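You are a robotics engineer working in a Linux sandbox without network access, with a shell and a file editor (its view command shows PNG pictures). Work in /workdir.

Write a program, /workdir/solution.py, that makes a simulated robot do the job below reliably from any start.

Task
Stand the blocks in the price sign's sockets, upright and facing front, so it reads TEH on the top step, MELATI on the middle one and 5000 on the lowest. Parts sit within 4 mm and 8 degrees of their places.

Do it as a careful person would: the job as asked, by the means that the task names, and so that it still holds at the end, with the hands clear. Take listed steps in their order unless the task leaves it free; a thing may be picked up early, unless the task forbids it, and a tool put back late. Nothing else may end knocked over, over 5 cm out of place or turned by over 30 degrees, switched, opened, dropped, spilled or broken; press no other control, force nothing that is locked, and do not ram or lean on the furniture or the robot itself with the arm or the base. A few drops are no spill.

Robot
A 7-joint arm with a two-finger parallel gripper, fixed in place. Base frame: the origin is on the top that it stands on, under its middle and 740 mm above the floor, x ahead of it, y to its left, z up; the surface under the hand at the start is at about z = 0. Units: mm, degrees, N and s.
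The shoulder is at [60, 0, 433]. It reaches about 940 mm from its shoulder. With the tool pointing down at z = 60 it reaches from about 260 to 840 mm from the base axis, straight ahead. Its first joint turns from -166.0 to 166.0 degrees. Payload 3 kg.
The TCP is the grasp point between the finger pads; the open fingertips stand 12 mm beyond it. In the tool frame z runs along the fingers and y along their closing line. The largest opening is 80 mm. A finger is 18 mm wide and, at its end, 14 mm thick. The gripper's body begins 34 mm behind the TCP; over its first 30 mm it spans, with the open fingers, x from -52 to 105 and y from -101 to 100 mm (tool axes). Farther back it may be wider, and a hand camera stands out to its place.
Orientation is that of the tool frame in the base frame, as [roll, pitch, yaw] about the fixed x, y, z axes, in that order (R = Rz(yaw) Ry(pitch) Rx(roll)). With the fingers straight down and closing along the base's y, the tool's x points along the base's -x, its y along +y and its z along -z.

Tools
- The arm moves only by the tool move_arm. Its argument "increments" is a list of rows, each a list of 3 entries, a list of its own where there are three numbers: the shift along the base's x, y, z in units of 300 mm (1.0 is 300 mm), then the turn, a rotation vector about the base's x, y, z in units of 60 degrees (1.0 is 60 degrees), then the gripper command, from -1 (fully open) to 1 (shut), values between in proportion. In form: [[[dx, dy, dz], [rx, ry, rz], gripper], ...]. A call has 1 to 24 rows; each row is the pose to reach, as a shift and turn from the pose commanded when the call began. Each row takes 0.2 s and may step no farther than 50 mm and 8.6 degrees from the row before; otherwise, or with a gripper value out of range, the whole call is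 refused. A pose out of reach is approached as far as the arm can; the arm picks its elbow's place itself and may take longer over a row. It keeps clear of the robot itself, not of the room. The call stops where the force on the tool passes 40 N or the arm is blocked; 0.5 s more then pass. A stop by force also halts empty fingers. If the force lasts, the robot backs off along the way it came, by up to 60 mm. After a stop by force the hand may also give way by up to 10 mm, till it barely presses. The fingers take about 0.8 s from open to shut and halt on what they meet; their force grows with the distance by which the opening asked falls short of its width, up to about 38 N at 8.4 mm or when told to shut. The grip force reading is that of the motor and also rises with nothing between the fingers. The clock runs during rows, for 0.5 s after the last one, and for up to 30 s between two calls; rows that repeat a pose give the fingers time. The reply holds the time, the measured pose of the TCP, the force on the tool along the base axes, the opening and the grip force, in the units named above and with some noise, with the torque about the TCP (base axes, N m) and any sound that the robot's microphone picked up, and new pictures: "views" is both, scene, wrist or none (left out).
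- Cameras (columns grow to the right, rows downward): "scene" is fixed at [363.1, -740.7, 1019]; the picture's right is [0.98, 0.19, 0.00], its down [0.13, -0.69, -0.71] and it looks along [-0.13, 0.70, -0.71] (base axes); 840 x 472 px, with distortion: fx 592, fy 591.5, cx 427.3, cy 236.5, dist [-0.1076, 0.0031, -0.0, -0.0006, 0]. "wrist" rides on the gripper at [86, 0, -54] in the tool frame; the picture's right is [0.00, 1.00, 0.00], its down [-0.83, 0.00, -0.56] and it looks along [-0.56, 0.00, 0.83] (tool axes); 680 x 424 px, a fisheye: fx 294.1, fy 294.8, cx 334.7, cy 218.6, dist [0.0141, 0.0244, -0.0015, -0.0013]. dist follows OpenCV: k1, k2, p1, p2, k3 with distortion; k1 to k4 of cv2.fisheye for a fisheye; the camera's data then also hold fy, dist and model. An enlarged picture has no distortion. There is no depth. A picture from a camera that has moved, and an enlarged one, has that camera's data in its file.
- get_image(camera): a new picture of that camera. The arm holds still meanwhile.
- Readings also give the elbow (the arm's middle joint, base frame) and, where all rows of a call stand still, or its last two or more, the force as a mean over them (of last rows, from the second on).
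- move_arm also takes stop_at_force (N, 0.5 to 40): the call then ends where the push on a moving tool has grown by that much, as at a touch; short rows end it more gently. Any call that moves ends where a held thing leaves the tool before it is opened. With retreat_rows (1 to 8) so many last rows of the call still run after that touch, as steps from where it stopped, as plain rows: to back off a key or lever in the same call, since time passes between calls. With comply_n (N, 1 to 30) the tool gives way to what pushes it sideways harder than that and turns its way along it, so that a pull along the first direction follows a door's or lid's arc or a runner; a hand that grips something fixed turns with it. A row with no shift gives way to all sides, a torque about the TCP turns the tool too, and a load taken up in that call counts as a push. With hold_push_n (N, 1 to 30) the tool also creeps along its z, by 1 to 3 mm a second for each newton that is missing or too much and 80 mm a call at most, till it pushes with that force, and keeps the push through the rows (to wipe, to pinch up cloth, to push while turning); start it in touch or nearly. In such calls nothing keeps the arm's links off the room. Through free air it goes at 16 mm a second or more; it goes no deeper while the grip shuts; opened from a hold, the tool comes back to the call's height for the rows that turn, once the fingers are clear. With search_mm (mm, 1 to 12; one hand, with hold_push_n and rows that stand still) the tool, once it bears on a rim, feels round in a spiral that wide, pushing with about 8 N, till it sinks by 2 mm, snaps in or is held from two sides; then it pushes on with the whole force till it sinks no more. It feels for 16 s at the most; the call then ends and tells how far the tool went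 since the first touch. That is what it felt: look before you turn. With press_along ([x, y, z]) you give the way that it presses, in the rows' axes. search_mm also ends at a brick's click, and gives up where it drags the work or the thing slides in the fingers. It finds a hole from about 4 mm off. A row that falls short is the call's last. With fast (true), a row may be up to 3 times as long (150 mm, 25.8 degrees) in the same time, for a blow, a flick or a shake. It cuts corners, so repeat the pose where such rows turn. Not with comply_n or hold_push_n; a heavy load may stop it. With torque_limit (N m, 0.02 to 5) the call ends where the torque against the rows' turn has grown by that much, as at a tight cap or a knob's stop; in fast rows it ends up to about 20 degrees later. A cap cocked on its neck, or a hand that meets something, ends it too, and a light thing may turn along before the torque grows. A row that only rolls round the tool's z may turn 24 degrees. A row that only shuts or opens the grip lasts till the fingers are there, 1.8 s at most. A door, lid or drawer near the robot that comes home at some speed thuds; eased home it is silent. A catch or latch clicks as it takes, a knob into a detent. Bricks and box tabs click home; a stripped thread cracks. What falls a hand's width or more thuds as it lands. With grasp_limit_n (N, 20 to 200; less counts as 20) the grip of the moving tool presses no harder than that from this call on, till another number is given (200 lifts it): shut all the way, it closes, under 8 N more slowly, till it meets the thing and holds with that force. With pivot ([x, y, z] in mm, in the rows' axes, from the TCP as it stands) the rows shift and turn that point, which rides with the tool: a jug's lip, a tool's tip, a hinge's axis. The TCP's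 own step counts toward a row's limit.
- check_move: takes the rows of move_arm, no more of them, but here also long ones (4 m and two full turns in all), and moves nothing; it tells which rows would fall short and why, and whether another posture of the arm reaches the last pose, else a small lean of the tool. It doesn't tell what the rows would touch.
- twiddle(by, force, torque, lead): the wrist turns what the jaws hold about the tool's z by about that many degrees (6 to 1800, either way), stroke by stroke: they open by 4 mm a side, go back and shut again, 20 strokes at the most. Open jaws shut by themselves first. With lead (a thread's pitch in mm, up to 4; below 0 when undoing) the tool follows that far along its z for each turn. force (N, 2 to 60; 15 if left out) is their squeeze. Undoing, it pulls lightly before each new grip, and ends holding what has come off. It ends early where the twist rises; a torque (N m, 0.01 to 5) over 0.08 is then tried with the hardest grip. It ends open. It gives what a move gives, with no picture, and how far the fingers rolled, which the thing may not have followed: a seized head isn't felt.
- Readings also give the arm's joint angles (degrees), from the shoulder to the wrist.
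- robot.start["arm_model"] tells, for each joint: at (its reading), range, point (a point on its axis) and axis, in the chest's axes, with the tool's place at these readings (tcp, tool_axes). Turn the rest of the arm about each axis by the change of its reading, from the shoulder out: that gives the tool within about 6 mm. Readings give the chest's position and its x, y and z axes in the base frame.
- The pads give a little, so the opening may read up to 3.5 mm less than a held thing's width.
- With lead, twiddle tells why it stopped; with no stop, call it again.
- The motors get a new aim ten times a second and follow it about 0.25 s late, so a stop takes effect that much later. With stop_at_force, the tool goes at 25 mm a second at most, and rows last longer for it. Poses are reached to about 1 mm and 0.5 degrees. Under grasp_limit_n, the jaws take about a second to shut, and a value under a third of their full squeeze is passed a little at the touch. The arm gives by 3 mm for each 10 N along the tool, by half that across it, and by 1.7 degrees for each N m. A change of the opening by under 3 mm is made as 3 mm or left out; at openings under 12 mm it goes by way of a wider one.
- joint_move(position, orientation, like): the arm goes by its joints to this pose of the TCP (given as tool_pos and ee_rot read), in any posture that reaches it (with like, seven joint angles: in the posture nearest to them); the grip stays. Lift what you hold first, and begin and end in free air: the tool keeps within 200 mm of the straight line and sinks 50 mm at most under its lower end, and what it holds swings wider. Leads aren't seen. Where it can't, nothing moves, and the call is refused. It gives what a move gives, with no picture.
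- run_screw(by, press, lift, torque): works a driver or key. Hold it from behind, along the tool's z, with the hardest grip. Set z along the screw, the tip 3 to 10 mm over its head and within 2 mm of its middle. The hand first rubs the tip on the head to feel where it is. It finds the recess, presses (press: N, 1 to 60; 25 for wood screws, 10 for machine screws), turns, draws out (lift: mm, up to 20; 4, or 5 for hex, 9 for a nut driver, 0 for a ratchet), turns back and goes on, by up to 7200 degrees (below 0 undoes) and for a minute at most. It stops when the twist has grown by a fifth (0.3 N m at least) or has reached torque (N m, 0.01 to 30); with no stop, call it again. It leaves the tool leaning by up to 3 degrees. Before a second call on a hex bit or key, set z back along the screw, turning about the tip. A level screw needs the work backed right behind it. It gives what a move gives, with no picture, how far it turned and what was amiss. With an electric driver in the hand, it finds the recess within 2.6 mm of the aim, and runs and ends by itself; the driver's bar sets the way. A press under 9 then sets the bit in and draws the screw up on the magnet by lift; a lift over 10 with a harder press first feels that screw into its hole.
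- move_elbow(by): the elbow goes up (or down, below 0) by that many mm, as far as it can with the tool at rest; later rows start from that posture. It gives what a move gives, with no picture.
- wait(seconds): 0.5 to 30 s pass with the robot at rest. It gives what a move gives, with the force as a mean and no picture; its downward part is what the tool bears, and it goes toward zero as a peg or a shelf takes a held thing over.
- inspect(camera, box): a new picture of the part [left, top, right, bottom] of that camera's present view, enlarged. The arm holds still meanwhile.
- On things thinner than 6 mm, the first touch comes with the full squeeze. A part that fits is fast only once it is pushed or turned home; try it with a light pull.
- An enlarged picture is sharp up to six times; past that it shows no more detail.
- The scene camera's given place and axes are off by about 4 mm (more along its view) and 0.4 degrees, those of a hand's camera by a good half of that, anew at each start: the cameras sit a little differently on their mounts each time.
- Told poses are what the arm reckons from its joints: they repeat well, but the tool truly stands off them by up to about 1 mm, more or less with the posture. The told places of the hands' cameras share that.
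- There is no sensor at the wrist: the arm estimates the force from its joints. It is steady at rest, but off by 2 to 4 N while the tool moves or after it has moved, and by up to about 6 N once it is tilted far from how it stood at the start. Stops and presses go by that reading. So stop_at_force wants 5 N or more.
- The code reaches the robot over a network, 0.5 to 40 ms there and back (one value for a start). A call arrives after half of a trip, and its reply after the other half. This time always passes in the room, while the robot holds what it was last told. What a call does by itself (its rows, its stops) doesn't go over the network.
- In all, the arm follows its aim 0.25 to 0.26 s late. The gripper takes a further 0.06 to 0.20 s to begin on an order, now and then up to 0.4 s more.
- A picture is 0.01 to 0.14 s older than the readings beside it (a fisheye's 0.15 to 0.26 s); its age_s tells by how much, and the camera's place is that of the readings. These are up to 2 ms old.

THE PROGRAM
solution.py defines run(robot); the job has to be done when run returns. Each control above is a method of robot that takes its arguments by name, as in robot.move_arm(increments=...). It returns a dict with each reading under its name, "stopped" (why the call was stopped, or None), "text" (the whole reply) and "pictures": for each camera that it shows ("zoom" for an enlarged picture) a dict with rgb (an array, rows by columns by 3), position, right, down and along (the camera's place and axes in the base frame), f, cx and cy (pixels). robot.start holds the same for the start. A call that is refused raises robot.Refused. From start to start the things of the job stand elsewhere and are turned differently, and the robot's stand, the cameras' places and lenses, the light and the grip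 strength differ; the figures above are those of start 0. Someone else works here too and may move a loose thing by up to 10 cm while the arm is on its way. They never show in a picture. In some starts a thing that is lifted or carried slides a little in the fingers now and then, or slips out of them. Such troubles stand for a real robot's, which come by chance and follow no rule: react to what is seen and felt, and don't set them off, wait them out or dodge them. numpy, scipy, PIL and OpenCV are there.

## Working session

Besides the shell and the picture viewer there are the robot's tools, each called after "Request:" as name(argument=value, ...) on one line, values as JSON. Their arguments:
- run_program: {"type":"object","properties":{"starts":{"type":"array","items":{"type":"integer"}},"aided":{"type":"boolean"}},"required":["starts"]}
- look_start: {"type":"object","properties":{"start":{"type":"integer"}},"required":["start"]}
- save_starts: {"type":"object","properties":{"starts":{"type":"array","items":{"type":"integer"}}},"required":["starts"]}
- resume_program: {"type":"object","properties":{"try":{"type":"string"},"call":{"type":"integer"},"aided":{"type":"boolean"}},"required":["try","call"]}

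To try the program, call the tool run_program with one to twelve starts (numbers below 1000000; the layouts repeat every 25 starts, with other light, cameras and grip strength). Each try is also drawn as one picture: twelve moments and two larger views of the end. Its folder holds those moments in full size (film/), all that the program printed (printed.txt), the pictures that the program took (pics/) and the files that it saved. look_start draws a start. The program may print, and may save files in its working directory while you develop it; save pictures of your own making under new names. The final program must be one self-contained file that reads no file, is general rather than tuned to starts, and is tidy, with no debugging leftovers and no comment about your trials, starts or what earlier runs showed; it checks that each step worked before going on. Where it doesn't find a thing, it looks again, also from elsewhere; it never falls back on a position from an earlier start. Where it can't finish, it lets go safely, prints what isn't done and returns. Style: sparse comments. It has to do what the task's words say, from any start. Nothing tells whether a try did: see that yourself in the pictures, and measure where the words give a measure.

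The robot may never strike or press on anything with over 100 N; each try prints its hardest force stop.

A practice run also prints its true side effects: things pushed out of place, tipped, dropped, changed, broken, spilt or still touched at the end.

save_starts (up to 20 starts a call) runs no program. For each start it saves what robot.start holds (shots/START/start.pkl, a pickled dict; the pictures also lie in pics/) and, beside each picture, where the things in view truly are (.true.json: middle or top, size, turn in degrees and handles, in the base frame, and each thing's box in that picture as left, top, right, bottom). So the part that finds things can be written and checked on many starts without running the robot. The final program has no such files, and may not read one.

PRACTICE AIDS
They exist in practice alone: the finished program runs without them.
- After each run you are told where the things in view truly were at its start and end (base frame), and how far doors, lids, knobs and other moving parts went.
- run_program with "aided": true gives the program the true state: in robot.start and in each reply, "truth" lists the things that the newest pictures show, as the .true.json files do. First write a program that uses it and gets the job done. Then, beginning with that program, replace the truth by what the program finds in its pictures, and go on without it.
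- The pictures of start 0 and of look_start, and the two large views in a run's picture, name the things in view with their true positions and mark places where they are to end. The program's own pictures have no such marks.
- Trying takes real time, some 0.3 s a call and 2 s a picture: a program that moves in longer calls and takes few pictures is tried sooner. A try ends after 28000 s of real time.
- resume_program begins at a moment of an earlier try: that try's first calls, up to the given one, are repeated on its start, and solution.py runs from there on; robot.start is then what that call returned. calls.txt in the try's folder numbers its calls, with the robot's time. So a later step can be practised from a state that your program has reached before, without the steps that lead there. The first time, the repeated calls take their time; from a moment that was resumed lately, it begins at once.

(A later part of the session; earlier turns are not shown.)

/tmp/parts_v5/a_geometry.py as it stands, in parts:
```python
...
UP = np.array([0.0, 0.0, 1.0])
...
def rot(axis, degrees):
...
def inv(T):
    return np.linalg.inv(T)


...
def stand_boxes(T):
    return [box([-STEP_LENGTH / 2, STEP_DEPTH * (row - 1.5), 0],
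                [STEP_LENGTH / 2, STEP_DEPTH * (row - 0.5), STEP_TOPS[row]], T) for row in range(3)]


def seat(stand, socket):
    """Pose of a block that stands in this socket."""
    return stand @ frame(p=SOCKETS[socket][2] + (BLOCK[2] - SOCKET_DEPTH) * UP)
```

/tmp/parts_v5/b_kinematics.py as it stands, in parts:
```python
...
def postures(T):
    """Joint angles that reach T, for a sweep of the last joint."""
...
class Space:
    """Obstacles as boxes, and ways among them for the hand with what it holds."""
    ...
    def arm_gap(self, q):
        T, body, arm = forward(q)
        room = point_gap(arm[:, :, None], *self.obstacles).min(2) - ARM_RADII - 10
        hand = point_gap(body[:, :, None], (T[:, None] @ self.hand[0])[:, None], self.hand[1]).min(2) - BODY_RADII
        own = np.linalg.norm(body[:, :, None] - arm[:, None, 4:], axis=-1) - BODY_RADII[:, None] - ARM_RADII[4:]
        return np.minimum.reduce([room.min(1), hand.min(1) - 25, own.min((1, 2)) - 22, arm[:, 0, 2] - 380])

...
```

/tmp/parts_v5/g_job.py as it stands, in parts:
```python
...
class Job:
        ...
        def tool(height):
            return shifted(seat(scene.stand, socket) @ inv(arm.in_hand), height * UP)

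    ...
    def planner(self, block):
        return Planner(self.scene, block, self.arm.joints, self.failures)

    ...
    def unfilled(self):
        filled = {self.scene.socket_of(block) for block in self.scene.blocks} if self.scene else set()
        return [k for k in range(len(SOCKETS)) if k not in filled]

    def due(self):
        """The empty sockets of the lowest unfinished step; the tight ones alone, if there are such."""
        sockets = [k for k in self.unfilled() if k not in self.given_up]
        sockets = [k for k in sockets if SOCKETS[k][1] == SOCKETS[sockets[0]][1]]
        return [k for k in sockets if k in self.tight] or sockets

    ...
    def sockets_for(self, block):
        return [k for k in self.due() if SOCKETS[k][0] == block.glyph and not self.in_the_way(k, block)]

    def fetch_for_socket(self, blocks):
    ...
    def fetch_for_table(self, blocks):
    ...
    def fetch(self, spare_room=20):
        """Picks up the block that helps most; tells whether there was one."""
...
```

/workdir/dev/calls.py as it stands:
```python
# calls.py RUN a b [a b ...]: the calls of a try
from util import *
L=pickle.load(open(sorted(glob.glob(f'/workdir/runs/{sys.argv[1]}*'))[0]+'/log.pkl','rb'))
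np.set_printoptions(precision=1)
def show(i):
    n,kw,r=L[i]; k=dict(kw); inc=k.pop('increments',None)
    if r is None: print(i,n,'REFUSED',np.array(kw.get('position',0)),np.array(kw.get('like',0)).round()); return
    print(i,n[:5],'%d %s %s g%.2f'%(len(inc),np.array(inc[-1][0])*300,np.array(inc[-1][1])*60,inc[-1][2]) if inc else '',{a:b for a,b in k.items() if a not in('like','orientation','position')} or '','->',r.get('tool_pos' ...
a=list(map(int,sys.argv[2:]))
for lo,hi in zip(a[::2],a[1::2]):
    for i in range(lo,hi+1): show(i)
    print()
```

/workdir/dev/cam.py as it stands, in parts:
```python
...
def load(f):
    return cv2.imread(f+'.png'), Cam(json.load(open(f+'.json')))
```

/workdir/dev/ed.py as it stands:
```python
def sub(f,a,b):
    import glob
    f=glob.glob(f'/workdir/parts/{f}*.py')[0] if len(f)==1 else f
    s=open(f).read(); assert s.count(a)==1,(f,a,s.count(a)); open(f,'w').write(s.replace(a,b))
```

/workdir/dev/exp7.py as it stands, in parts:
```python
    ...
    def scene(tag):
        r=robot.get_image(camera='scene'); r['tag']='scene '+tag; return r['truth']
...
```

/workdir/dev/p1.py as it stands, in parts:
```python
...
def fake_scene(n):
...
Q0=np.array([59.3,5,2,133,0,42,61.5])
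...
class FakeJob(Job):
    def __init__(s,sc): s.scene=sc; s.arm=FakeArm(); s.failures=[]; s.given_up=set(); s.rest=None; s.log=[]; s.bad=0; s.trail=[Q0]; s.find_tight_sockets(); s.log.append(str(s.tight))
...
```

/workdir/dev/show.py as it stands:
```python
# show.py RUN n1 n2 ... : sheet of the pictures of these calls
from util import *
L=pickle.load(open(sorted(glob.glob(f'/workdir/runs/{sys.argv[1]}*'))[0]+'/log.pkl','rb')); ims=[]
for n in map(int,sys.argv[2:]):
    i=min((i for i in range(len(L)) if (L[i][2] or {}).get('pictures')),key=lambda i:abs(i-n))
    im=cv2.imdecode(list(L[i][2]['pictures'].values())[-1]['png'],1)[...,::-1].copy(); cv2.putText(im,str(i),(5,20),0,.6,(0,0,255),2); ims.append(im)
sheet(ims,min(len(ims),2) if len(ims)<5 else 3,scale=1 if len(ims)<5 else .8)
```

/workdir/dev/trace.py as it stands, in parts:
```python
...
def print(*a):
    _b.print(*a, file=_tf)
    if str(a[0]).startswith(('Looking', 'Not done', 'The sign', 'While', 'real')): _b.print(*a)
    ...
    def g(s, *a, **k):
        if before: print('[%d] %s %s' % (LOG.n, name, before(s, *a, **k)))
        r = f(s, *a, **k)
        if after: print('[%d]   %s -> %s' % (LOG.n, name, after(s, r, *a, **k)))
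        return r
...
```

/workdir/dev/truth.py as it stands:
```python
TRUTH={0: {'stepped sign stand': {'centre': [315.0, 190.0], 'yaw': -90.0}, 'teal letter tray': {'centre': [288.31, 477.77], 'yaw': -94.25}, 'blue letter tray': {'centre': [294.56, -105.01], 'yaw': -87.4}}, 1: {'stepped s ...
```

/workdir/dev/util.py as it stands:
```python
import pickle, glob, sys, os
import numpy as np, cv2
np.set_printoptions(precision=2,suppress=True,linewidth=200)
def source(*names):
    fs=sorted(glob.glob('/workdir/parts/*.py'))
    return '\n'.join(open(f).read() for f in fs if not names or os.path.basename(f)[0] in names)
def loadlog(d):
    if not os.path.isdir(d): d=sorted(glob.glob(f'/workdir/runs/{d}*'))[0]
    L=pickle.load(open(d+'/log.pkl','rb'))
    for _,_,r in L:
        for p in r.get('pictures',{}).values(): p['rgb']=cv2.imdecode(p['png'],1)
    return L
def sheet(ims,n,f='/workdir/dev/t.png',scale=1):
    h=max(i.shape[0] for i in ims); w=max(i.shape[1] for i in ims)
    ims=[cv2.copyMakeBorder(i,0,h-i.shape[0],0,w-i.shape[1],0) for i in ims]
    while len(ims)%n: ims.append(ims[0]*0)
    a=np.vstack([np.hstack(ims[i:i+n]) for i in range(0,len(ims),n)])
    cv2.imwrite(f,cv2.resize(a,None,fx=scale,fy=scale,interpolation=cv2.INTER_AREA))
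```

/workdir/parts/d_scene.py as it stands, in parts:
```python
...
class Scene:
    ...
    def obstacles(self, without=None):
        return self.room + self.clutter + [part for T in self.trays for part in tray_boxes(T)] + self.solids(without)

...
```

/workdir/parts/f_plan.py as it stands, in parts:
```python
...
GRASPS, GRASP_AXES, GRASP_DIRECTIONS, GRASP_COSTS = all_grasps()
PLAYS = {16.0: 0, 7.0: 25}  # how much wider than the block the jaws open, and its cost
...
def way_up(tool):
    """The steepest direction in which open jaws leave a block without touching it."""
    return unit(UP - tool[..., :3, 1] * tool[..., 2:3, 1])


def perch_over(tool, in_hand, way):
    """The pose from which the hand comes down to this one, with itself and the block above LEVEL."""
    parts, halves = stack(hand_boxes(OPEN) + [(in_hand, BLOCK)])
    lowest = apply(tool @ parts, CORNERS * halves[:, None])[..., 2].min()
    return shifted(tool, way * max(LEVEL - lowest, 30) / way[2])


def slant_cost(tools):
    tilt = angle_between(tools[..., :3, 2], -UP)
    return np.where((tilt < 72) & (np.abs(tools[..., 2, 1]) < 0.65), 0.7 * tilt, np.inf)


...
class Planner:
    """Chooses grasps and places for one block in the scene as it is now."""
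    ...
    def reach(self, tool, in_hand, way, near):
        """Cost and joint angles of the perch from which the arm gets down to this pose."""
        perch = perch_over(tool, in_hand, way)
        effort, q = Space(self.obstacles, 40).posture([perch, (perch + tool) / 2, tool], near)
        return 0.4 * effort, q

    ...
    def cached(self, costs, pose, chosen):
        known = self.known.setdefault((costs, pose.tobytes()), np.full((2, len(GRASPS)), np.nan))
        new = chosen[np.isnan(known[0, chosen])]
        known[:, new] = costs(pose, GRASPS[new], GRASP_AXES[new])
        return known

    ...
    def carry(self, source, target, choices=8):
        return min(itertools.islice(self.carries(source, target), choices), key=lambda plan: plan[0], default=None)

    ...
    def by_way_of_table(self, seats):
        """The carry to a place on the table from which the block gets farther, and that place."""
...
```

```bash
cd /workdir/dev; python3 calls.py 030_start323 42 56 236 246 | cut -c1-250; sed -n '/^\[[45][0-9]\]/p' ../runs/030_start323/trace.txt | cut -c1-200;  python3 show.py 030_start323 46 52 54 239 241 246
```

```text
42 move_ 1 [0. 0. 0.] [0. 0. 0.] g0.05 {'views': 'wrist'} -> [248.0, -40.5, 206.0] F [1.2, 1.6, -0.4] w 38.4 q [  50   15  -68  157 -157  -29  -39]   
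43 move_ 1 [0. 0. 0.] [0. 0. 0.] g-0.15  -> [248.0, -40.5, 206.0] F [1.2, 1.6, -0.5] w 46.5 q [  50   15  -68  157 -157  -29  -39]   
44 joint   -> [360.9, 180.9, 205.8] F [1.9, 1.2, 1.2] w 46.5 q [  20   -3    5  168  -36    6 -122] like [  22   -3    3  168  -35    6 -123]  
45 move_ 1 [0. 0. 0.] [0. 0. 0.] g-0.15 {'views': 'wrist'} -> [361.0, 181.0, 205.8] F [1.9, 1.2, 1.2] w 46.5 q [  20   -3    5  168  -36    6 -122]   
46 move_ 7 [  -1.1   -2.1 -151. ] [-0.   0.   0.1] g-0.15 {'stop_at_force': 9.0} -> [359.7, 179.0, 55.4] F [0.9, 1.5, 3.0] w 46.5 q [  12   35    8  141 -128    9  -37]   
47 move_ 1 [0. 0. 0.] [0. 0. 0.] g1.00  -> [359.9, 178.9, 55.4] F [1.0, 2.4, 2.4] w 29.4 q [  12   35    8  141 -128    9  -37]   
48 move_ 7 [  0.  -0. 151.] [0. 0. 0.] g1.00  -> [359.2, 178.3, 206.1] F [-1.2, 1.4, -0.4] w 29.4 q [  25   -3   -1  168  -37    6 -122]   
49 joint   -> [388.7, 96.8, 231.5] F [-0.1, 1.1, 0.3] w 29.4 q [  25  -10  -19  171  -50    6 -127] like [  26  -10  -20  171  -51    6 -126]  
50 joint_move REFUSED [ 246.8 -116.6  206.4] [ -77.   -5.   21.  168. -135.  -14.  -99.]
51 joint   -> [368.4, -32.4, 222.4] F [1.6, 4.0, 2.1] w 29.4 q [ -25   -7    0  170  -93   -4 -113] like [ -26   -7    1  170  -93   -4 -113]  
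52 joint   -> [246.1, -116.6, 206.4] F [1.5, 0.2, 1.3] w 29.4 q [ -70   -4   14  168 -135  -14  -99] like [ -77   -5   21  168 -135  -14  -99]  
53 move_ 1 [0. 0. 0.] [0. 0. 0.] g1.00 {'views': 'wrist'} -> [246.3, -116.7, 206.4] F [1.5, 0.2, 1.3] w 29.4 q [ -70   -4   14  168 -135  -14  -99]   
54 move_ 5 [   0.    0. -117.] [-0. -0.  0.] g1.00 {'stop_at_force': 9.0} -> [246.8, -117.3, 190.5] F [2.9, 1.9, 0.7] w 29.4 q [ -62   -3   -1  175 -110  -10 -132]   ['out of reach, approached as far as the arm can: row 1 (row 1: joint 4 at its end (
55 move_ 1 [ 0.   0.  15.9] [0. 0. 0.] g1.00  -> [247.1, -117.2, 206.5] F [-0.3, 1.5, -1.3] w 29.4 q [ -73   -4   17  168 -137  -14  -97]   
56 joint_move REFUSED [ 268.7 -399.   343.2] [-72. -14.  14. 154. -65.  31. -51.]

236 joint_move REFUSED [248.8 -66.4 205.9] [ -65.   12.   22.  156. -158.  -29.   27.]
237 joint   -> [375.1, -66.4, 223.0] F [0.1, 1.5, -1.2] w 15.7 q [ -46    3   12  158 -119  -16   -9] like [ -51    3   17  157 -121  -16   -7]  
238 joint   -> [248.9, -66.4, 206.6] F [1.1, -0.1, -0.1] w 15.7 q [ -62   11   18  156 -157  -29   26] like [ -65   12   22  156 -158  -29   27]  
239 move_ 1 [0. 0. 0.] [0. 0. 0.] g1.00 {'views': 'wrist'} -> [249.1, -66.3, 206.5] F [1.0, -0.1, -0.1] w 15.7 q [ -62   11   18  156 -157  -29   26]   
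240 move_ 5 [  -0.6   -0.1 -117. ] [ 0.  -0.   0.1] g1.00 {'stop_at_force': 9.0} -> [248.2, -65.8, 89.1] F [-1.2, 0.2, 0.1] w 15.7 q [ -61   36   11  150 -149  -11    9]   
241 move_ 1 [0. 0. 0.] [0. 0. 0.] g1.00 {'views': 'wrist'} -> [248.2, -65.9, 89.2] F [-1.2, 0.1, 0.1] w 15.7 q [ -61   36   11  150 -149  -11    9]   
242 move_ 1 [ 0.  0. -7.] [ 0. -0. -0.] g1.00 {'stop_at_force': 9.0} -> [248.5, -66.0, 81.6] F [-0.6, 0.2, 2.1] w 15.7 q [ -61   38   12  150 -149  -10    8]   
243 move_ 5 [  0.    0.  -18.5] [ 0. -0.  0.] g1.00 {'stop_at_force': 18.0} -> [248.4, -66.4, 74.6] F [-0.9, 0.3, -0.4] w 15.7 q [ -62   39   12  149 -149  -10    7]  stopped in row 5: the force on the tool changed by as much as was asked; the comman
244 move_ 2 [0. 0. 0.] [0. 0. 0.] g1.00 {'hold_push_n': 8, 'search_mm': 4, 'press_along': [0, 0, -1]} -> [248.6, -66.0, 66.0] F [-1.0, -0.9, 1.7] w 15.7 q [ -62   42   11  147 -148  -10    6]  stopped in row 2: it sank and bears again, or is held fro
245 move_ 1 [0. 0. 0.] [0. 0. 0.] g0.40  -> [248.6, -66.0, 65.9] F [-0.8, -0.6, 1.0] w 23.5 q [ -62   42   11  147 -148  -10    6]   
246 move_ 6 [  0.    0.  139.9] [0. 0. 0.] g0.40  -> [248.2, -65.6, 205.8] F [-2.0, -0.4, -1.2] w 23.5 q [ -43   12   -3  156 -150  -31   16]   

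[42]   stand [-0.3 -0.1 -0. ] ev [0.83, 0.6, 0.78]
[42]   refit 5 True [ 0.4  0.  -0.  -0.  -0.   0.1] ev [1.0, 0.99, 0.98]
[42] pick t=91 0 [361. 181.  31.] cost 135 x [ 0.  0. 24.] tilt 10 play 16 q [  22.   -3.    3.  168.  -35.    6. -123.] rest None
[45]   refit 0 True [-1.1 -2.1  0.  -0.   0.   0.1] ev [0.98, 0.99, 0.97]
[53]   held True vs picked [ 0.  0.  0.  0.  0. -0.] ev [0.97, 0.98, 0.95]
[53]   stand [0.  0.1 0. ] ev [0.91, 0.84, 0.9]
[54] survey t=125
```

View /workdir/dev/t.png

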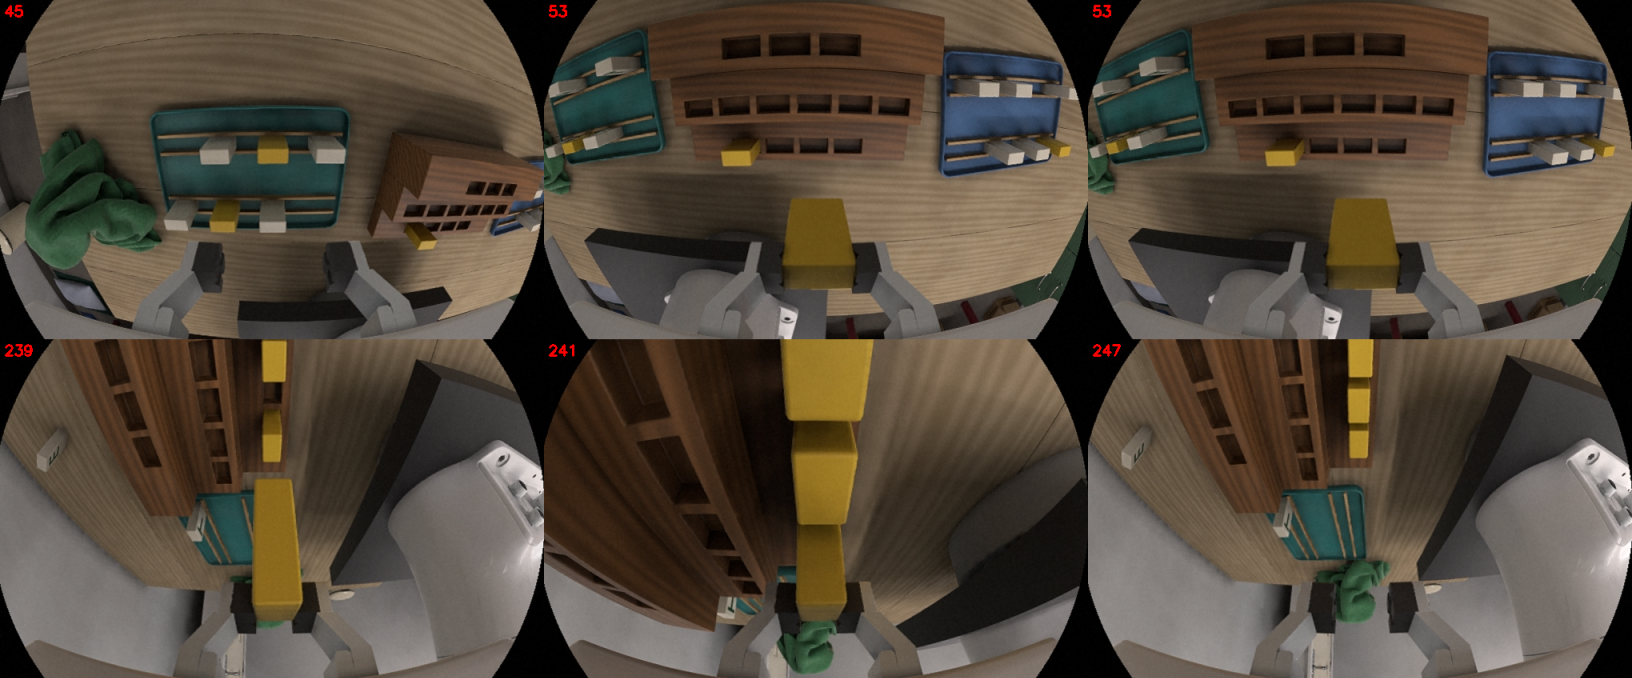

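```bash
cd /workdir/dev; cat > p6.py <<'E'
from p1 import *
sc=fake_scene(23); t0=time.time(); n=0
for k in range(4):
    pl=Planner(sc,None,Q0,[]); pl.obstacles=sc.room+stand_boxes(sc.stand); T=seat(sc.stand,k)
    idx=np.nonzero(np.isfinite(slant_cost(T@GRASPS)))[0]; c=(GRASP_COSTS+pl.cached(pl.place_costs,T,idx).min(0))[idx]; idx=idx[np.argsort(c)[:np.isfinite(c).sum()]]
    print('socket',k,T[:3,3],len(idx)); D={}
    for i in idx:
        G=GRASPS[i]; e,q=pl.reach(T@G,inv(G),UP,Q0); n+=1; D.setdefault(GRASP_DIRECTIONS[i],[]).append((i,q is not None))
    for d,l in D.items():
        if any(ok for _,ok in l):
            U=T@GRASPS[l[0][0]]; print('  ','xyz'[GRASP_AXES[l[0][0]]],'x',U[:3,0].round(1),'z',U[:3,2].round(2),''.join('#' if ok else '.' for _,ok in l),[GRASPS[i][:3,3].tolist() for i,ok in l if ok][:2])
print((time.time()-t0)/n)
E
python3 p6.py; python3 -c "
import pickle; L=pickle.load(open('/workdir/runs/030_start323/log.pkl','rb')); print([j['range'] for j in L[0][2]['arm_model']['joints']]); print(L[54][2]['text'][-600:])"
```

```text
socket 0 [249. -40.  41.] 347
   x x [-1.   0.   0.2] z [-0.17  0.   -0.98] ...#....#.##.#....##.......#. [[0.0, 6.5, 15.0], [0.0, 6.5, 21.0]]
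   x x [ 1.  -0.   0.2] z [ 0.17 -0.   -0.98] .......#....#..#....#.#.....# [[0.0, 6.5, 15.0], [0.0, 6.5, 21.0]]
   x x [ 1.  -0.  -0.2] z [-0.17  0.   -0.98] #.###### [[0.0, 0.0, 24.0], [0.0, -6.5, 24.0]]
   x x [-0.9  0.   0.5] z [-0.5   0.01 -0.87] ################ [[0.0, 0.0, 21.0], [0.0, -6.5, 15.0]]
   x x [-0.8  0.   0.6] z [-0.64  0.01 -0.77] ### [[0.0, -6.5, 24.0], [0.0, -9.0, 21.0]]
socket 1 [248.34 -77.99  41.  ] 346
   x x [-1.  0.  0.] z [-0.  0. -1.] ......................#. [[0.0, 11.0, 0.0]]
   x x [ 1. -0. -0.] z [-0.  0. -1.] ............................# [[0.0, 11.0, 0.0]]
   x x [-1.   0.   0.2] z [-0.17  0.   -0.98] ####.###..###.############### [[0.0, 0.0, 8.0], [0.0, 0.0, 15.0]]
   x x [ 1.  -0.   0.2] z [ 0.17 -0.   -0.98] ....#.......#....#..#........ [[0.0, 0.0, 24.0], [0.0, 6.5, 21.0]]
   x x [-0.9  0.   0.3] z [-0.34  0.01 -0.94] ...###...####........##.#.#.# [[0.0, 6.5, 15.0], [0.0, 6.5, 8.0]]
   y x [0.  1.  0.2] z [ 0.    0.17 -0.98] ...#....#. [[12.0, 0.0, 24.0], [12.0, 0.0, 21.0]]
   y x [-0.  -1.  -0.2] z [ 0.    0.17 -0.98] ...#....#. [[12.0, 0.0, 24.0], [12.0, 0.0, 21.0]]
   x x [ 1.  -0.  -0.2] z [-0.17  0.   -0.98] ..##.#.# [[0.0, -6.5, 24.0], [0.0, 0.0, 21.0]]
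   x x [-0.9  0.   0.5] z [-0.5   0.01 -0.87] ################ [[0.0, 0.0, 21.0], [0.0, -6.5, 15.0]]
   y x [-0.  -0.9 -0.3] z [ 0.01  0.34 -0.94] ....# [[-12.0, 0.0, 24.0]]
   y x [0.  0.9 0.3] z [ 0.01  0.34 -0.94] ....# [[-12.0, 0.0, 24.0]]
   x x [-1.   0.  -0.2] z [ 0.17 -0.   -0.98] ###. [[0.0, 6.5, 24.0], [0.0, 9.0, 21.0]]
   x x [-0.8  0.   0.6] z [-0.64  0.01 -0.77] ### [[0.0, -6.5, 24.0], [0.0, -9.0, 21.0]]
socket 2 [ 247.68 -115.98   41.  ] 346
   x x [-1.  0.  0.] z [-0.  0. -1.] .................#.##.#. [[0.0, 6.5, 0.0], [0.0, 9.0, 0.0]]
   x x [ 1. -0. -0.] z [-0.  0. -1.] ......................#.#.##. [[0.0, 0.0, 0.0], [0.0, 6.5, 0.0]]
   x x [-1.   0.   0.2] z [-0.17  0.   -0.98] ##.#.###..###.###..########## [[0.0, 0.0, 8.0], [0.0, 0.0, 15.0]]
   x x [ 1.  -0.   0.2] z [ 0.17 -0.   -0.98] .##.#..#....#..#.#..###.#.#.# [[0.0, 0.0, 15.0], [0.0, 0.0, 21.0]]
   x x [-0.9  0.   0.3] z [-0.34  0.01 -0.94] #######..####...#....######## [[0.0, 0.0, 8.0], [0.0, 0.0, 15.0]]
   x x [ 1.  -0.  -0.2] z [-0.17  0.   -0.98] .....#.# [[0.0, -6.5, 21.0], [0.0, -9.0, 21.0]]
   y x [0.  1.  0.2] z [ 0.    0.17 -0.98] ########## [[6.0, 0.0, 24.0], [0.0, 0.0, 24.0]]
   y x [-0.  -1.  -0.2] z [ 0.    0.17 -0.98] ########## [[6.0, 0.0, 24.0], [0.0, 0.0, 24.0]]
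   x x [-0.9  0.   0.5] z [-0.5   0.01 -0.87] ################ [[0.0, 0.0, 21.0], [0.0, -6.5, 15.0]]
   x x [-1.   0.  -0.2] z [ 0.17 -0.   -0.98] #### [[0.0, 6.5, 24.0], [0.0, 9.0, 21.0]]
   x x [-0.8  0.   0.6] z [-0.64  0.01 -0.77] ### [[0.0, -6.5, 24.0], [0.0, -9.0, 21.0]]
socket 3 [ 247.01 -153.98   41.  ] 459
   x x [-1.  0.  0.] z [-0.  0. -1.] ..#.###..##..#.##.###.###.### [[0.0, 0.0, 8.0], [0.0, 0.0, 0.0]]
   x x [ 1. -0. -0.] z [-0.  0. -1.] .#..#.##..#.##..#.#.######### [[0.0, 0.0, 8.0], [0.0, 6.5, 15.0]]
   x x [-1.   0.   0.2] z [-0.17  0.   -0.98] #....###...#..###..#.######## [[0.0, 0.0, 8.0], [0.0, 6.5, 8.0]]
   x x [ 1.  -0.   0.2] z [ 0.17 -0.   -0.98] ############################# [[0.0, 0.0, 8.0], [0.0, 0.0, 15.0]]
   y x [-0.  -1.  -0.2] z [ 0.    0.17 -0.98] ....##.### [[-6.0, 0.0, 24.0], [0.0, 0.0, 21.0]]
   y x [0.  1.  0.2] z [ 0.    0.17 -0.98] ....##.### [[-6.0, 0.0, 24.0], [0.0, 0.0, 21.0]]
   y x [-0. -1.  0.] z [-0. -0. -1.] #.........##..#.. [[12.0, 0.0, 21.0], [12.0, 0.0, 15.0]]
   y x [ 0.  1. -0.] z [-0. -0. -1.] #.........##..#.. [[12.0, 0.0, 21.0], [12.0, 0.0, 15.0]]
   x x [ 0.9 -0.   0.3] z [ 0.34 -0.01 -0.94] ...........................#.# [[0.0, 9.0, 0.0], [0.0, 11.0, 0.0]]
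   x x [-0.9  0.   0.3] z [-0.34  0.01 -0.94] ############################# [[0.0, 0.0, 8.0], [0.0, 0.0, 15.0]]
   x x [-1.   0.  -0.2] z [ 0.17 -0.   -0.98] ############################# [[0.0, 0.0, 8.0], [0.0, 0.0, 15.0]]
   y x [-0.  -1.   0.2] z [-0.   -0.17 -0.98] ########## [[-6.0, 0.0, 24.0], [0.0, 0.0, 24.0]]
   y x [ 0.   1.  -0.2] z [-0.   -0.17 -0.98] ########## [[-6.0, 0.0, 24.0], [0.0, 0.0, 24.0]]
   x x [-0.9  0.  -0.3] z [ 0.34 -0.01 -0.94] ..........................#.#. [[0.0, 9.0, 0.0], [0.0, 11.0, 0.0]]
   x x [-0.9  0.   0.5] z [-0.5   0.01 -0.87] ################ [[0.0, 0.0, 21.0], [0.0, -6.5, 15.0]]
   y x [0.  0.9 0.3] z [ 0.01  0.34 -0.94] ##### [[6.0, 0.0, 24.0], [0.0, 0.0, 24.0]]
   y x [-0.  -0.9 -0.3] z [ 0.01  0.34 -0.94] ##### [[6.0, 0.0, 24.0], [0.0, 0.0, 24.0]]
   y x [ 0.   0.9 -0.3] z [-0.01 -0.34 -0.94] .#.## [[0.0, 0.0, 24.0], [6.0, 0.0, 24.0]]
   x x [-0.8  0.   0.6] z [-0.64  0.01 -0.77] ### [[0.0, -6.5, 24.0], [0.0, -9.0, 21.0]]
0.007268028201980489Traceback (most recent call last):
  File "<string>", line 2, in <module>
    import pickle; L=pickle.load(open('/workdir/runs/030_start323/log.pkl','rb')); print([j['range'] for j in L[0][2]['arm_model']['joints']]); print(L[54][2]['text'][-600:])
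                                                                                                              ~~~~~~~~~~~~~~~~~~~~^^^^^^^^^^
KeyError: 'joints'
```

```bash
cd /workdir/dev; python3 -c "
import pickle; L=pickle.load(open('/workdir/runs/030_start323/log.pkl','rb')); print(str(L[0][2]['arm_model'])[:1000]); print(L[54][2]['text'][-500:])"; cat > p7.py <<'E'
from p1 import *
sc=fake_scene(23)
pl=Planner(sc,None,Q0,[]); pl.obstacles=sc.room+stand_boxes(sc.stand); sp=Space(pl.obstacles,40)
for k in (0,1):
  T=seat(sc.stand,k)
  for i in np.nonzero((GRASP_AXES==1)&((T@GRASPS)[:,1,0]>.9)&((T@GRASPS)[:,1,2]>.1)&((T@GRASPS)[:,2,2]<-.9)&(GRASPS[:,2,3]>22)&(np.abs(GRASPS[:,0,3])<13))[0]:
    G=GRASPS[i]; tool=T@G; perch=perch_over(tool,inv(G),UP); print(k,G[:3,3],tool[:3,2].round(2),pl.reach(tool,inv(G),UP,Q0)[1])
    for P in (perch,(perch+tool)/2,tool):
        q=postures(P); g=sp.arm_gap(q); print('     ',len(q),(g>3).sum(),g.max().round(1) if len(q) else '',q[g.argmax()].round() if len(q) else '')
E
python3 p7.py
```

```text
{'at': [-80.3, -24.6, -0.73, 157.29, -0.42, 47.32, -80.8], 'range': [[-164.0, 164.0], [-99.0, 99.0], [-164.0, 164.0], [6.0, 174.0], [-164.0, 164.0], [-33.0, 179.0], [-209.0, 119.0]], 'point': [[60.0, 0.0, 0.0], [60.0, 0.0, 0.0], [37.8, 129.7, 287.3], [49.4, 55.6, 321.7], [103.6, -278.2, 122.0], [103.6, -278.2, 122.0], [117.8, -365.1, 15.0]], 'axis': [[0.0, 0.0, 1.0], [0.9857, 0.1684, 0.0], [-0.0701, 0.4104, 0.9092], [0.9876, 0.1569, 0.0053], [0.1189, -0.7253, -0.678], [0.9868, 0.1618, 0.0], [0.0, 0.0001, -1.0]], 'slides': [False, False, False, False, False, False, False], 'tcp': [117.8, -365.1, -85.0], 'tool_axes': [[-1.0, -0.0021, 0.0], [-0.0021, 1.0, 0.0001], [0.0, 0.0001, -1.0]]}
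.0, -10.2, -0.7]
wrist_force: [2.9, 1.9, 0.7]
wrist_torque: [-0.23, 0.22, 0.09]
grip_width: 29.4
grasp_force: 29.2
joint angles: [-62.4, -2.6, -0.8, 174.6, -110.2, -9.7, -131.8]
elbow: [90.1, -61.0, 751.9]
out of reach, approached as far as the arm can: row 1 (row 1: joint 4 at its end (1 is at the shoulder); short by 8.0 mm and 0.0 degrees)
joints allow a turn about the tool's z of: [240.0, -90.0]
chest position: [-0.1, 0.0, 433.0]
chest axes: [[1.0, 0.0, 0.0], [0.0, 1.0, 0.0], [0.0, 0.0, 1.0]]
0 [-12.   0.  24.] [ 0.    0.17 -0.98] None
      50 0 2.0 [-140.   -5.  109.  164. -146.  -24. -153.]
      68 0 -17.1 [ -47.   19.   16.  160. -154.   -8. -147.]
      76 0 -21.3 [ -74.   39.   26.  160. -131.   13. -189.]
0 [-6.  0. 24.] [ 0.    0.17 -0.98] None
      47 0 2.7 [ -31.    2.    1.  162. -156.  -22. -141.]
      68 0 -16.0 [ 122.  -20. -130.  163.  138.   -8.  -57.]
      74 0 -21.3 [ -59.   37.   18.  156. -145.    5. -168.]
0 [ 0.  0. 24.] [ 0.    0.17 -0.98] None
      46 5 3.8 [ -54.    3.   24.  161. -160.  -22. -138.]
      69 0 -14.0 [-62.  20.  54. 164. 129.  -8. -48.]
      73 0 -21.2 [ -56.   36.   16.  155. -149.    4. -162.]
0 [ 6.  0. 24.] [ 0.    0.17 -0.98] None
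      44 6 5.2 [-152.   -5.  117.  163. -147.  -24. -156.]
      69 0 -11.4 [ -49.   19.   14.  158. -157.   -9. -147.]
      72 0 -20.2 [ 78.  56. -51. 169. 122.  60.   0.]
0 [12.  0. 24.] [ 0.    0.17 -0.98] None
      41 6 7.1 [ -29.    3.   -5.  161. -157.  -23. -144.]
      70 0 -8.2 [ 114.  -21. -126.  163.  129.   -9.  -51.]
      74 0 -18.4 [ -70.   37.   20.  158. -132.    8. -189.]
0 [-12.   0.  24.] [ 0.01  0.34 -0.94] None
      28 5 4.2 [ -40.    8.    0.  161. -145.  -28. -162.]
      67 0 -14.4 [ -59.   25.   16.  158. -145.  -14. -168.]
      102 0 -19.1 [-48.  35.  31. 157. 124.   2. -54.]
0 [-6.  0. 24.] [ 0.01  0.34 -0.94] None
      24 6 5.7 [ -31.    8.  -10.  161. -144.  -29. -165.]
      64 0 -11.7 [ -55.   25.   10.  159. -138.  -15. -177.]
      109 0 -16.7 [ -72.   42.   17.  156. -125.    0. -201.]
0 [ 0.  0. 24.] [ 0.01  0.34 -0.94] None
      21 6 7.5 [ -50.    9.    9.  160. -150.  -28. -159.]
      62 0 -8.5 [-79.  32.  53. 156. 149. -15. -87.]
      113 0 -13.7 [ 121.  -40. -149.  150.  149.   -5.  -90.]
0 [ 6.  0. 24.] [ 0.01  0.34 -0.94] None
      17 5 9.6 [ -70.   11.   30.  158. -158.  -27. -150.]
      59 0 -4.9 [-84.  34.  59. 158. 138. -17. -75.]
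      121 0 -10.1 [ -61.   41.   29.  148.  160.   -6. -105.]
0 [12.  0. 24.] [ 0.01  0.34 -0.94] None
      14 4 12.0 [ -70.   11.   29.  157. -159.  -28. -150.]
      59 0 -0.8 [ -63.   26.   19.  154. -157.  -16. -156.]
      128 0 -6.0 [ 36.  35. -39. 165. 107.  43. -18.]
1 [-12.   0.  24.] [ 0.    0.17 -0.98] None
      36 6 10.9 [ -25.    4.  -12.  159. -157.  -24. -147.]
      70 0 1.1 [ -43.   18.   -2.  161. -134.  -11. -180.]
      76 0 -11.1 [ 91.  78. -51. 171. 129.  82.   9.]
1 [-6.  0. 24.] [ 0.    0.17 -0.98] None
      34 5 12.8 [ -29.    5.   -8.  159. -158.  -24. -147.]
      69 69 5.6 [ 118.  -22. -143.  156.  160.  -11.  -96.]
      76 0 -7.1 [-89. -80. 129. 171. 129.  84.   9.]
1 [ 0.  0. 24.] [ 0.    0.17 -0.98] None
      29 5 15.1 [ -33.    5.   -5.  158. -159.  -24. -147.]
      68 68 10.4 [ -50.   20.    9.  156. -157.  -12. -153.]
      75 0 -2.8 [-128.  -44.  134.  165.  115.   44.  -15.]
1 [ 6.  0. 24.] [ 0.    0.17 -0.98] None
      27 4 17.6 [ -25.    6.  -15.  158. -158.  -25. -150.]
      68 68 15.1 [-82.  27.  64. 164. 112. -16. -42.]
      80 0 1.9 [-25.  29.   9. 157. 125.   6. -51.]
1 [12.  0. 24.] [ 0.    0.17 -0.98] [ -18.94    6.14  -22.93  157.34 -156.38  -25.5  -153.  ]
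      25 4 20.5 [ -29.    6.  -12.  157. -159.  -25. -150.]
      66 66 18.3 [ -29.   19.  -23.  162. -119.  -16. -201.]
      91 71 6.8 [-150.  -34.  146.  163.  112.   31.  -24.]
1 [-12.   0.  24.] [ 0.01  0.34 -0.94] [ -65.3    11.58   21.82  155.85 -158.11  -28.84 -153.  ]
      4 2 18.6 [ -65.   12.   22.  156. -158.  -29. -153.]
      54 54 9.8 [ -63.   27.   18.  152. -159.  -17. -156.]
      141 114 4.7 [ -63.   40.    9.  151. -133.   -8. -192.]
1 [-6.  0. 24.] [ 0.01  0.34 -0.94] None
      0 0  
      53 53 14.7 [  92.  -36. -123.  154.  141.  -20.  -84.]
      144 117 9.7 [-141.  -39.  136.  164.  105.   49.  -18.]
1 [ 0.  0. 24.] [ 0.01  0.34 -0.94] None
      0 0  
      50 50 19.8 [-87.  35.  54. 153. 145. -20. -90.]
      151 124 14.8 [ -63.   41.   12.  146. -154.  -10. -168.]
1 [ 6.  0. 24.] [ 0.01  0.34 -0.94] None
      0 0  
      51 51 24.9 [-85.  34.  50. 151. 152. -20. -99.]
      141 122 19.6 [-69.  43.  33. 147. 144. -11. -93.]
1 [12.  0. 24.] [ 0.01  0.34 -0.94] None
      0 0  
      47 47 28.6 [ -47.   26.   -6.  153. -138.  -23. -183.]
      136 120 23.5 [ -60.   40.    5.  148. -137.  -12. -189.]
```

```bash
cd /workdir/dev; python3 - <<'E'
from ed import sub
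sub('f','''    def __init__(self, scene, block, joints, failures):
        self.scene, self.block, self.joints, self.failures = scene, block, joints, failures
        self.obstacles = scene.obstacles(block)
        self.known = {}
''','''    def __init__(self, scene, block, joints, failures, thorough=False):
        self.scene, self.block, self.joints, self.failures = scene, block, joints, failures
        self.thorough = thorough  # tries every grasp, not only the best one from each direction
        self.obstacles = scene.obstacles(block)
        self.known, self.out_of_reach = {}, set()
''')
sub('f','''        """Yields cost, grasp, play and perch for each direction of grasp that takes the block from source to target."""
''','''        """Yields cost, number and play of the grasps that have room at both places, roughly the best first."""
''')
sub('f','''    def carries(self, source, target):''','''    def grasps(self, source, target):''')
sub('f','''                if np.isfinite(cost) and GRASP_DIRECTIONS[i] not in done:
                    done.add(GRASP_DIRECTIONS[i])
                    G = GRASPS[i]
                    pick, q = self.reach(source @ G, inv(G), way_up(source @ G), self.joints)
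                    place = np.inf if q is None else self.reach(target @ G, inv(G), UP, q)[0]
                    if np.isfinite(place):
                        yield cost + pick + place, G, list(PLAYS)[picking[:, i].argmin()], q
''','''                if np.isfinite(cost) and (self.thorough or GRASP_DIRECTIONS[i] not in done):
                    done.add(GRASP_DIRECTIONS[i])
                    yield cost, i, list(PLAYS)[picking[:, i].argmin()]

    def carries(self, source, target):
        """Yields cost, grasp, play and perch for the grasps that take the block from source to target."""
        for cost, i, play in self.grasps(source, target):
            G, ends = GRASPS[i], [(T.tobytes(), i) for T in (source, target)]
            if self.out_of_reach.isdisjoint(ends):
                pick, q = self.reach(source @ G, inv(G), way_up(source @ G), self.joints)
                place = np.inf if q is None else self.reach(target @ G, inv(G), UP, q)[0]
                if np.isfinite(place):
                    yield cost + pick + place, G, play, q
                else:
                    self.out_of_reach.add(ends[q is not None])
''')
sub('g','''    def planner(self, block):
        return Planner(self.scene, block, self.arm.joints, self.failures)
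''','''    def planner(self, block, thorough=False):
        return Planner(self.scene, block, self.arm.joints, self.failures, thorough)
''')
sub('g','''    def fetch_for_socket(self, blocks):
        for k in self.due():
            plans = [(plan, block) for block in blocks if k in self.sockets_for(block)
                     for plan in [self.planner(block).carry(block.pose, seat(self.scene.stand, k))] if plan]
''','''    def fetch_for_socket(self, blocks, thorough):
        for k in self.due():
            plans = [(plan, block) for block in blocks if k in self.sockets_for(block)
                     for plan in [self.planner(block, thorough).carry(block.pose, seat(self.scene.stand, k))] if plan]
''')
sub('g','''    def fetch_for_table(self, blocks):''','''    def fetch_for_table(self, blocks, thorough):''')
sub('g','''self.planner(block).by_way_of_table(seats)''','''self.planner(block, thorough).by_way_of_table(seats)''')
sub('g','''        if any(self.fetch_for_socket(blocks) or self.fetch_for_table(blocks) for blocks in (fallen, needed + unread + near)):
            return True
''','''        for blocks, thorough in itertools.product((fallen, needed + unread, near), (False, True)):
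            if self.fetch_for_socket(blocks, thorough) or self.fetch_for_table(blocks, thorough):
                return True
''')
E
python3 p1.py 23; python3 - <<'E'
from truth import TRUTH
import numpy as np
for n,t in TRUTH.items():
    s,a,b=[t[k] for k in ('stepped sign stand','teal letter tray','blue letter tray')]
    d=np.subtract(a['centre'],b['centre']); yaw=round(np.degrees(np.arctan2(d[1],d[0]))/45)*45-90; c,sn=np.cos(np.radians(yaw)),np.sin(np.radians(yaw)); R=np.array([[c,sn],[-sn,c]])
    S=R@s['centre']; print(n,yaw,S.round(),round((s['yaw']-yaw+90+180)%360-180),(R@a['centre']-[0,S[1]]).round(),round(a['yaw']-yaw+90),(R@b['centre']-[0,S[1]]).round(),round(b['yaw']-yaw+90))
E
cat mc.py
```

```text
23 left [] 47s [0] 5>table0 5(x -10/-10):24 0(x 10/10):24 0:21 0(y -10/-10):24 M E L(y 10/10) A T(y -10/-10) I(y -10/-10) T E H
0 0 [315. 190.] 0 [288. 288.] -4 [ 295. -295.] 3
1 0 [324. 286.] 1 [289. 286.] 1 [ 296. -269.] 2
2 -45 [303. 385.] 0 [292. 271.] -7 [ 300. -283.] 1
3 0 [279. 281.] 4 [310. 297.] -6 [ 308. -276.] 4
4 -45 [288. 377.] -1 [293. 290.] 5 [ 302. -277.] 4
5 -45 [309. 394.] 6 [285. 304.] -12 [ 294. -282.] 7
6 0 [309. 200.] 5 [332. 302.] 3 [ 301. -304.] 4
7 0 [284. 384.] 6 [304. 323.] -8 [ 292. -279.] 7
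8 0 [322. 288.] -7 [310. 295.] 20 [ 299. -297.] 3
9 -45 [322. 486.] -99 [257. 259.] -19 [ 246. -248.] 13
10 -45 [310. 393.] 2 [310. 308.] -14 [ 299. -300.] 6
11 -45 [310. 443.] 4 [295. 308.] -16 [ 293. -301.] -4
12 -45 [333. 436.] -15 [291. 297.] 2 [ 293. -272.] 0
13 0 [305. 282.] 2 [295. 302.] 0 [ 291. -273.] 6
14 0 [302. 187.] -5 [303. 306.] -11 [ 298. -288.] 3
15 0 [257. 289.] -2 [292. 311.] -9 [ 292. -274.] 0
16 -45 [315. 390.] 0 [306. 305.] -13 [ 308. -288.] 4
17 0 [302. 294.] 7 [293. 311.] 1 [ 297. -280.] 0
18 0 [255. 381.] 4 [290. 292.] -6 [ 295. -272.] 2
19 0 [280. 393.] -8 [309. 312.] -5 [ 296. -276.] 2
20 -45 [255. 298.] -2 [302. 300.] -8 [ 284. -275.] 5
21 -90 [299. 396.] 5 [306. 311.] 357 [ 290. -294.] 19
22 -45 [296. 400.] 2 [313. 296.] 17 [ 308. -288.] 15
23 0 [306. -98.] -1 [316. 304.] 3 [ 291. -299.] 7
24 -90 [319. 446.] -1 [285. 282.] 2 [ 290. -271.] 353
from p1 import *
def case(seed):
    rng=np.random.default_rng(seed); n=int(rng.integers(25)); sc=fake_scene(n); k=int(rng.integers(13))
    order=np.concatenate([rng.permutation([i for i in range(13) if SOCKETS[i][1]==r]) for r in range(3)]); loose=list(sc.blocks); rng.shuffle(loose)
    if n in (14,23): order=sorted(order,key=lambda i:(SOCKETS[i][1],i!={14:3,23:0}[n]))
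    for i in order[:k+1]:
        b=next(b for b in loose if b.glyph==SOCKETS[i][0]); loose.remove(b); src=b.pose; b.pose=seat(sc.stand,i)
    dst=b.pose
    while True:
        p=src[:3,3]+max(rng.uniform(-.4,1.05),0)*(dst-src)[:3,3]+rng.normal(size=3)*55
        if seed>=1000: p=dst[:3,3]+rng.normal(size=3)*50
        R=rot(2,rng.uniform(0,360))@RESTS[rng.choice(6,p=[.05,.17,.17,.27,.27,.07])]; T=frame(R,[p[0],p[1],np.abs(R[2])@BLOCK])
        g=sc.ground(T[None,:3,3])[0]
        if sc.inside(p)<20 or g==100 or seed>=1000 and g not in STEP_TOPS: continue
        for z in ([4,12] if g==4 else [g]):
            U=shifted(T,z*UP)
            if gap_to(U,sc.obstacles(b))>-.1: b.pose=U; return n,sc,b
def solve(seed):
    n,sc,b=case(seed); T=b.pose; j=FakeJob(sc); t0=time.time()
    while j.due() and len(j.log)<25 and sc.socket_of(b) is None and j.fetch(): pass
    loc=(inv(sc.stand)@T)[:3,3]
    print(seed,'OK ' if sc.socket_of(b) is not None else 'BAD','L%d'%n,b.glyph,T[:3,3].round(),'r%.0f'%np.hypot(*(T[:2,3]-SHOULDER[:2])),'st',loc[:2].round(),'up',T[2,:3].round(),'long',(inv(sc.stand)@T)[:2,2].round(1),'%.0fs'%(time.time()-t0),' '.join(j.log),flush=True)
if __name__=='__main__':
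    for s in eval(sys.argv[1]): solve(s)
```

```bash
cd /workdir/dev; cat > p8.py <<'E'
from p1 import *
def synth(seed,ys):
    r=np.random.default_rng(seed); y=r.choice(ys); yaw=0 if y<250 else r.choice([0,-45,-90],p=[.45,.45,.1]); y=y+r.normal()*7; R=rot(2,yaw)[:2,:2]
    t=lambda x,y,a:dict(centre=(R@[x,y]).tolist(),yaw=a+yaw-90)
    x=np.clip(r.normal(300,22),250,340); a=r.normal()*6
    TRUTH[99]={'stepped sign stand':t(x,y,a),'teal letter tray':t(r.normal(300,12),y+r.normal(302,10),r.normal()*10),'blue letter tray':t(r.normal(297,7),y-r.normal(285,10),r.normal(3,5))}
    return '%d (%.0f %.0f %.0f)'%(yaw,x,y,a)
if __name__=='__main__':
  for s in eval(sys.argv[1]):
    d=synth(s,eval(sys.argv[2])); j=FakeJob(fake_scene(99)); t0=time.time()
    while j.due() and len(j.log)<25 and time.time()-t0<200 and j.fetch(): pass
    rmin=min(np.hypot(*seat(j.scene.stand,k)[:2,3]) for k in range(13))
    print(s,d,'rmin %.0f'%rmin,'left',len(j.unfilled()),'%.0fs'%(time.time()-t0),' '.join(j.log) if j.unfilled() or j.bad else '%s %d'%(j.log[0],len(j.log)-14),flush=True)
E
python3 p8.py "range(0,24)" "[190,290,390,440]" > /tmp/p8a.txt 2>&1 & python3 p8.py "range(100,112)" "[-100,100,190,-200]" > /tmp/p8b.txt 2>&1; wait; cat /tmp/p8a.txt /tmp/p8b.txt
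```

```text
Still running in the background as job /tmp/bash_jobs.1000/8507ba3396f7 (pid 4295).
```

```bash
cd /workdir/dev; python3 calls.py 030_start311 48 55 96 104 | cut -c1-220; python3 show.py 030_start311 40 41 51 66 77 99; grep -n "^      0" ../runs/030_start311/trace.txt | cut -c1-120
```

```text
48 inspe  {'camera': 'wrist', 'box': [158, 75, 514, 262]} -> None F None w None q []   
49 move_ 1 [0. 0. 0.] [0. 0. 0.] g-0.75  -> [700.2, 390.2, 230.5] F [0.1, -1.5, -0.2] w 69.5 q [ 33  50   2  72 -15  60 102]   
50 joint   -> [504.5, 150.4, 175.9] F [-0.7, 0.8, 1.1] w 69.5 q [ 15  16   3 143  -3  21  67] like [ 17  16   2 143  -2  21  66]  
51 move_ 1 [0. 0. 0.] [0. 0. 0.] g-0.75 {'views': 'wrist'} -> [504.7, 150.7, 175.9] F [-0.7, 0.8, 1.4] w 69.5 q [ 15  16   3 143  -3  21  67]   
52 move_ 6 [  -0.4    2.4 -129. ] [-0.  0.  0.] g-0.75 {'stop_at_force': 9.0} -> [504.5, 153.3, 47.1] F [-0.2, 0.0, 1.0] w 69.5 q [ 18  39   0 136  -4   6  68]   
53 move_ 1 [0. 0. 0.] [0. 0. 0.] g1.00  -> [505.3, 153.4, 47.8] F [0.8, 1.3, 0.6] w 60.0 q [ 17  39   1 136  -4   6  68]   
54 move_ 1 [0. 0. 0.] [0. 0. 0.] g-0.75  -> [503.9, 153.1, 46.6] F [-2.2, -0.6, 2.2] w 70.1 q [ 17  39   1 136  -4   5  68]   
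55 move_ 6 [  0.   0. 129.] [0. 0. 0.] g-0.75  -> [504.2, 152.5, 175.8] F [-1.2, -2.1, -1.3] w 70.1 q [ 16  16   2 143  -2  21  66]   

96 inspe  {'camera': 'wrist', 'box': [157, 75, 513, 263]} -> None F None w None q []   
97 move_ 1 [0. 0. 0.] [0. 0. 0.] g-0.75  -> [700.0, 389.7, 230.5] F [-0.5, -0.6, 0.0] w 69.9 q [ 32  50   2  72 -16  60 102]   
98 joint   -> [467.3, 113.4, 195.2] F [-1.3, 0.2, 0.9] w 69.9 q [-42  15  51 161  -3  -6  56] like [-41  15  51 161  -1  -6  54]  
99 move_ 1 [0. 0. 0.] [0. 0. 0.] g-0.75 {'views': 'wrist'} -> [468.0, 114.1, 195.5] F [-2.0, 0.0, -1.0] w 69.9 q [-41  15  50 161  -3  -6  56]   
100 move_ 6 [  33.5   32.2 -137.6] [0.3 0.  0.9] g-0.75 {'stop_at_force': 9.0} -> [500.3, 145.9, 57.4] F [-0.8, -1.1, 0.6] w 69.9 q [ -7  43  21 144   5 -20  47]   
101 move_ 1 [0. 0. 0.] [0. 0. 0.] g1.00  -> [500.9, 146.5, 57.4] F [-0.6, -0.2, 0.6] w 53.4 q [ -7  43  21 144   5 -20  47]   
102 move_ 6 [-34.7 -34.4 137.6] [0. 0. 0.] g1.00  -> [465.9, 111.5, 195.1] F [0.0, 0.8, 0.1] w 53.4 q [-44  16  53 161  -3  -5  54]   
103 joint   -> [445.8, 224.0, 217.5] F [-0.3, -0.1, -0.7] w 53.4 q [ -1   7  30 152  10  16  42] like [ -1   7  30 152  10  16  42]  
104 joint   -> [412.0, 315.3, 195.2] F [-0.8, -0.5, 1.3] w 0.0 q [ 33  14   8 144   1  22  46] like [ 45  16   0 141   0  23  45] the held thing left the tool; the commanded pose is now the measured one 

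14:      0 0.92 [744.3 373.3  31. ] y-150.2 up[-0.0, 0.0, 1.0] k=None
17:      0 0.93 [734.8 270.6  31. ] y-152.2 up[-0.0, 0.0, 1.0] k=None
20:      0 0.93 [ 214.5 -131.5   31. ] y-138.0 up[-0.0, 0.0, 1.0] k=None
30:      0 0.84 [505.  150.9  41. ] y-139.7 up[0.72, 0.69, 0.0] k=None
35:      0 0.95 [ 213.9 -134.8   31. ] y-137.5 up[0.0, 0.0, 1.0] k=None
38:      0 0.92 [744.7 373.5  31. ] y-147.4 up[-0.0, 0.0, 1.0] k=None
51:      0 0.89 [506.1 152.9  43.1] y-137.8 up[0.72, 0.64, 0.26] k=None
56:      0 0.95 [ 214.3 -134.3   31. ] y-138.0 up[0.0, -0.0, 1.0] k=None
60:      0 0.93 [744.5 373.4  31. ] y-149.2 up[-0.0, 0.0, 1.0] k=None
72:      0 0.91 [506.7 151.8  40.8] y-134.9 up[0.68, 0.65, 0.33] k=None
78:      0 0.95 [ 214.  -134.6   31. ] y-138.5 up[-0.0, 0.0, 1.0] k=None
81:      0 0.92 [744.4 373.6  31. ] y-149.4 up[-0.0, 0.0, 1.0] k=None
103:      0 0.92 [744.8 373.5  31. ] y-149.7 up[-0.0, 0.0, 1.0] k=None
108:      0 0.93 [ 214.5 -130.9   31. ] y-138.8 up[-0.0, 0.0, 1.0] k=None
109:      0 0.92 [277.3 337.3   8. ] y-35.8 up[0.59, 0.81, -0.0] k=None
250:      0 0.92 [502.  145.4  41. ] y-129.8 up[0.0, -0.0, 1.0] k=1
251:      0 0.93 [476.6 117.   41. ] y-130.5 up[0.0, 0.0, 1.0] k=2
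262:      0 0.92 [452.2  87.8  41. ] y-131.3 up[-0.0, 0.0, 1.0] k=3
```

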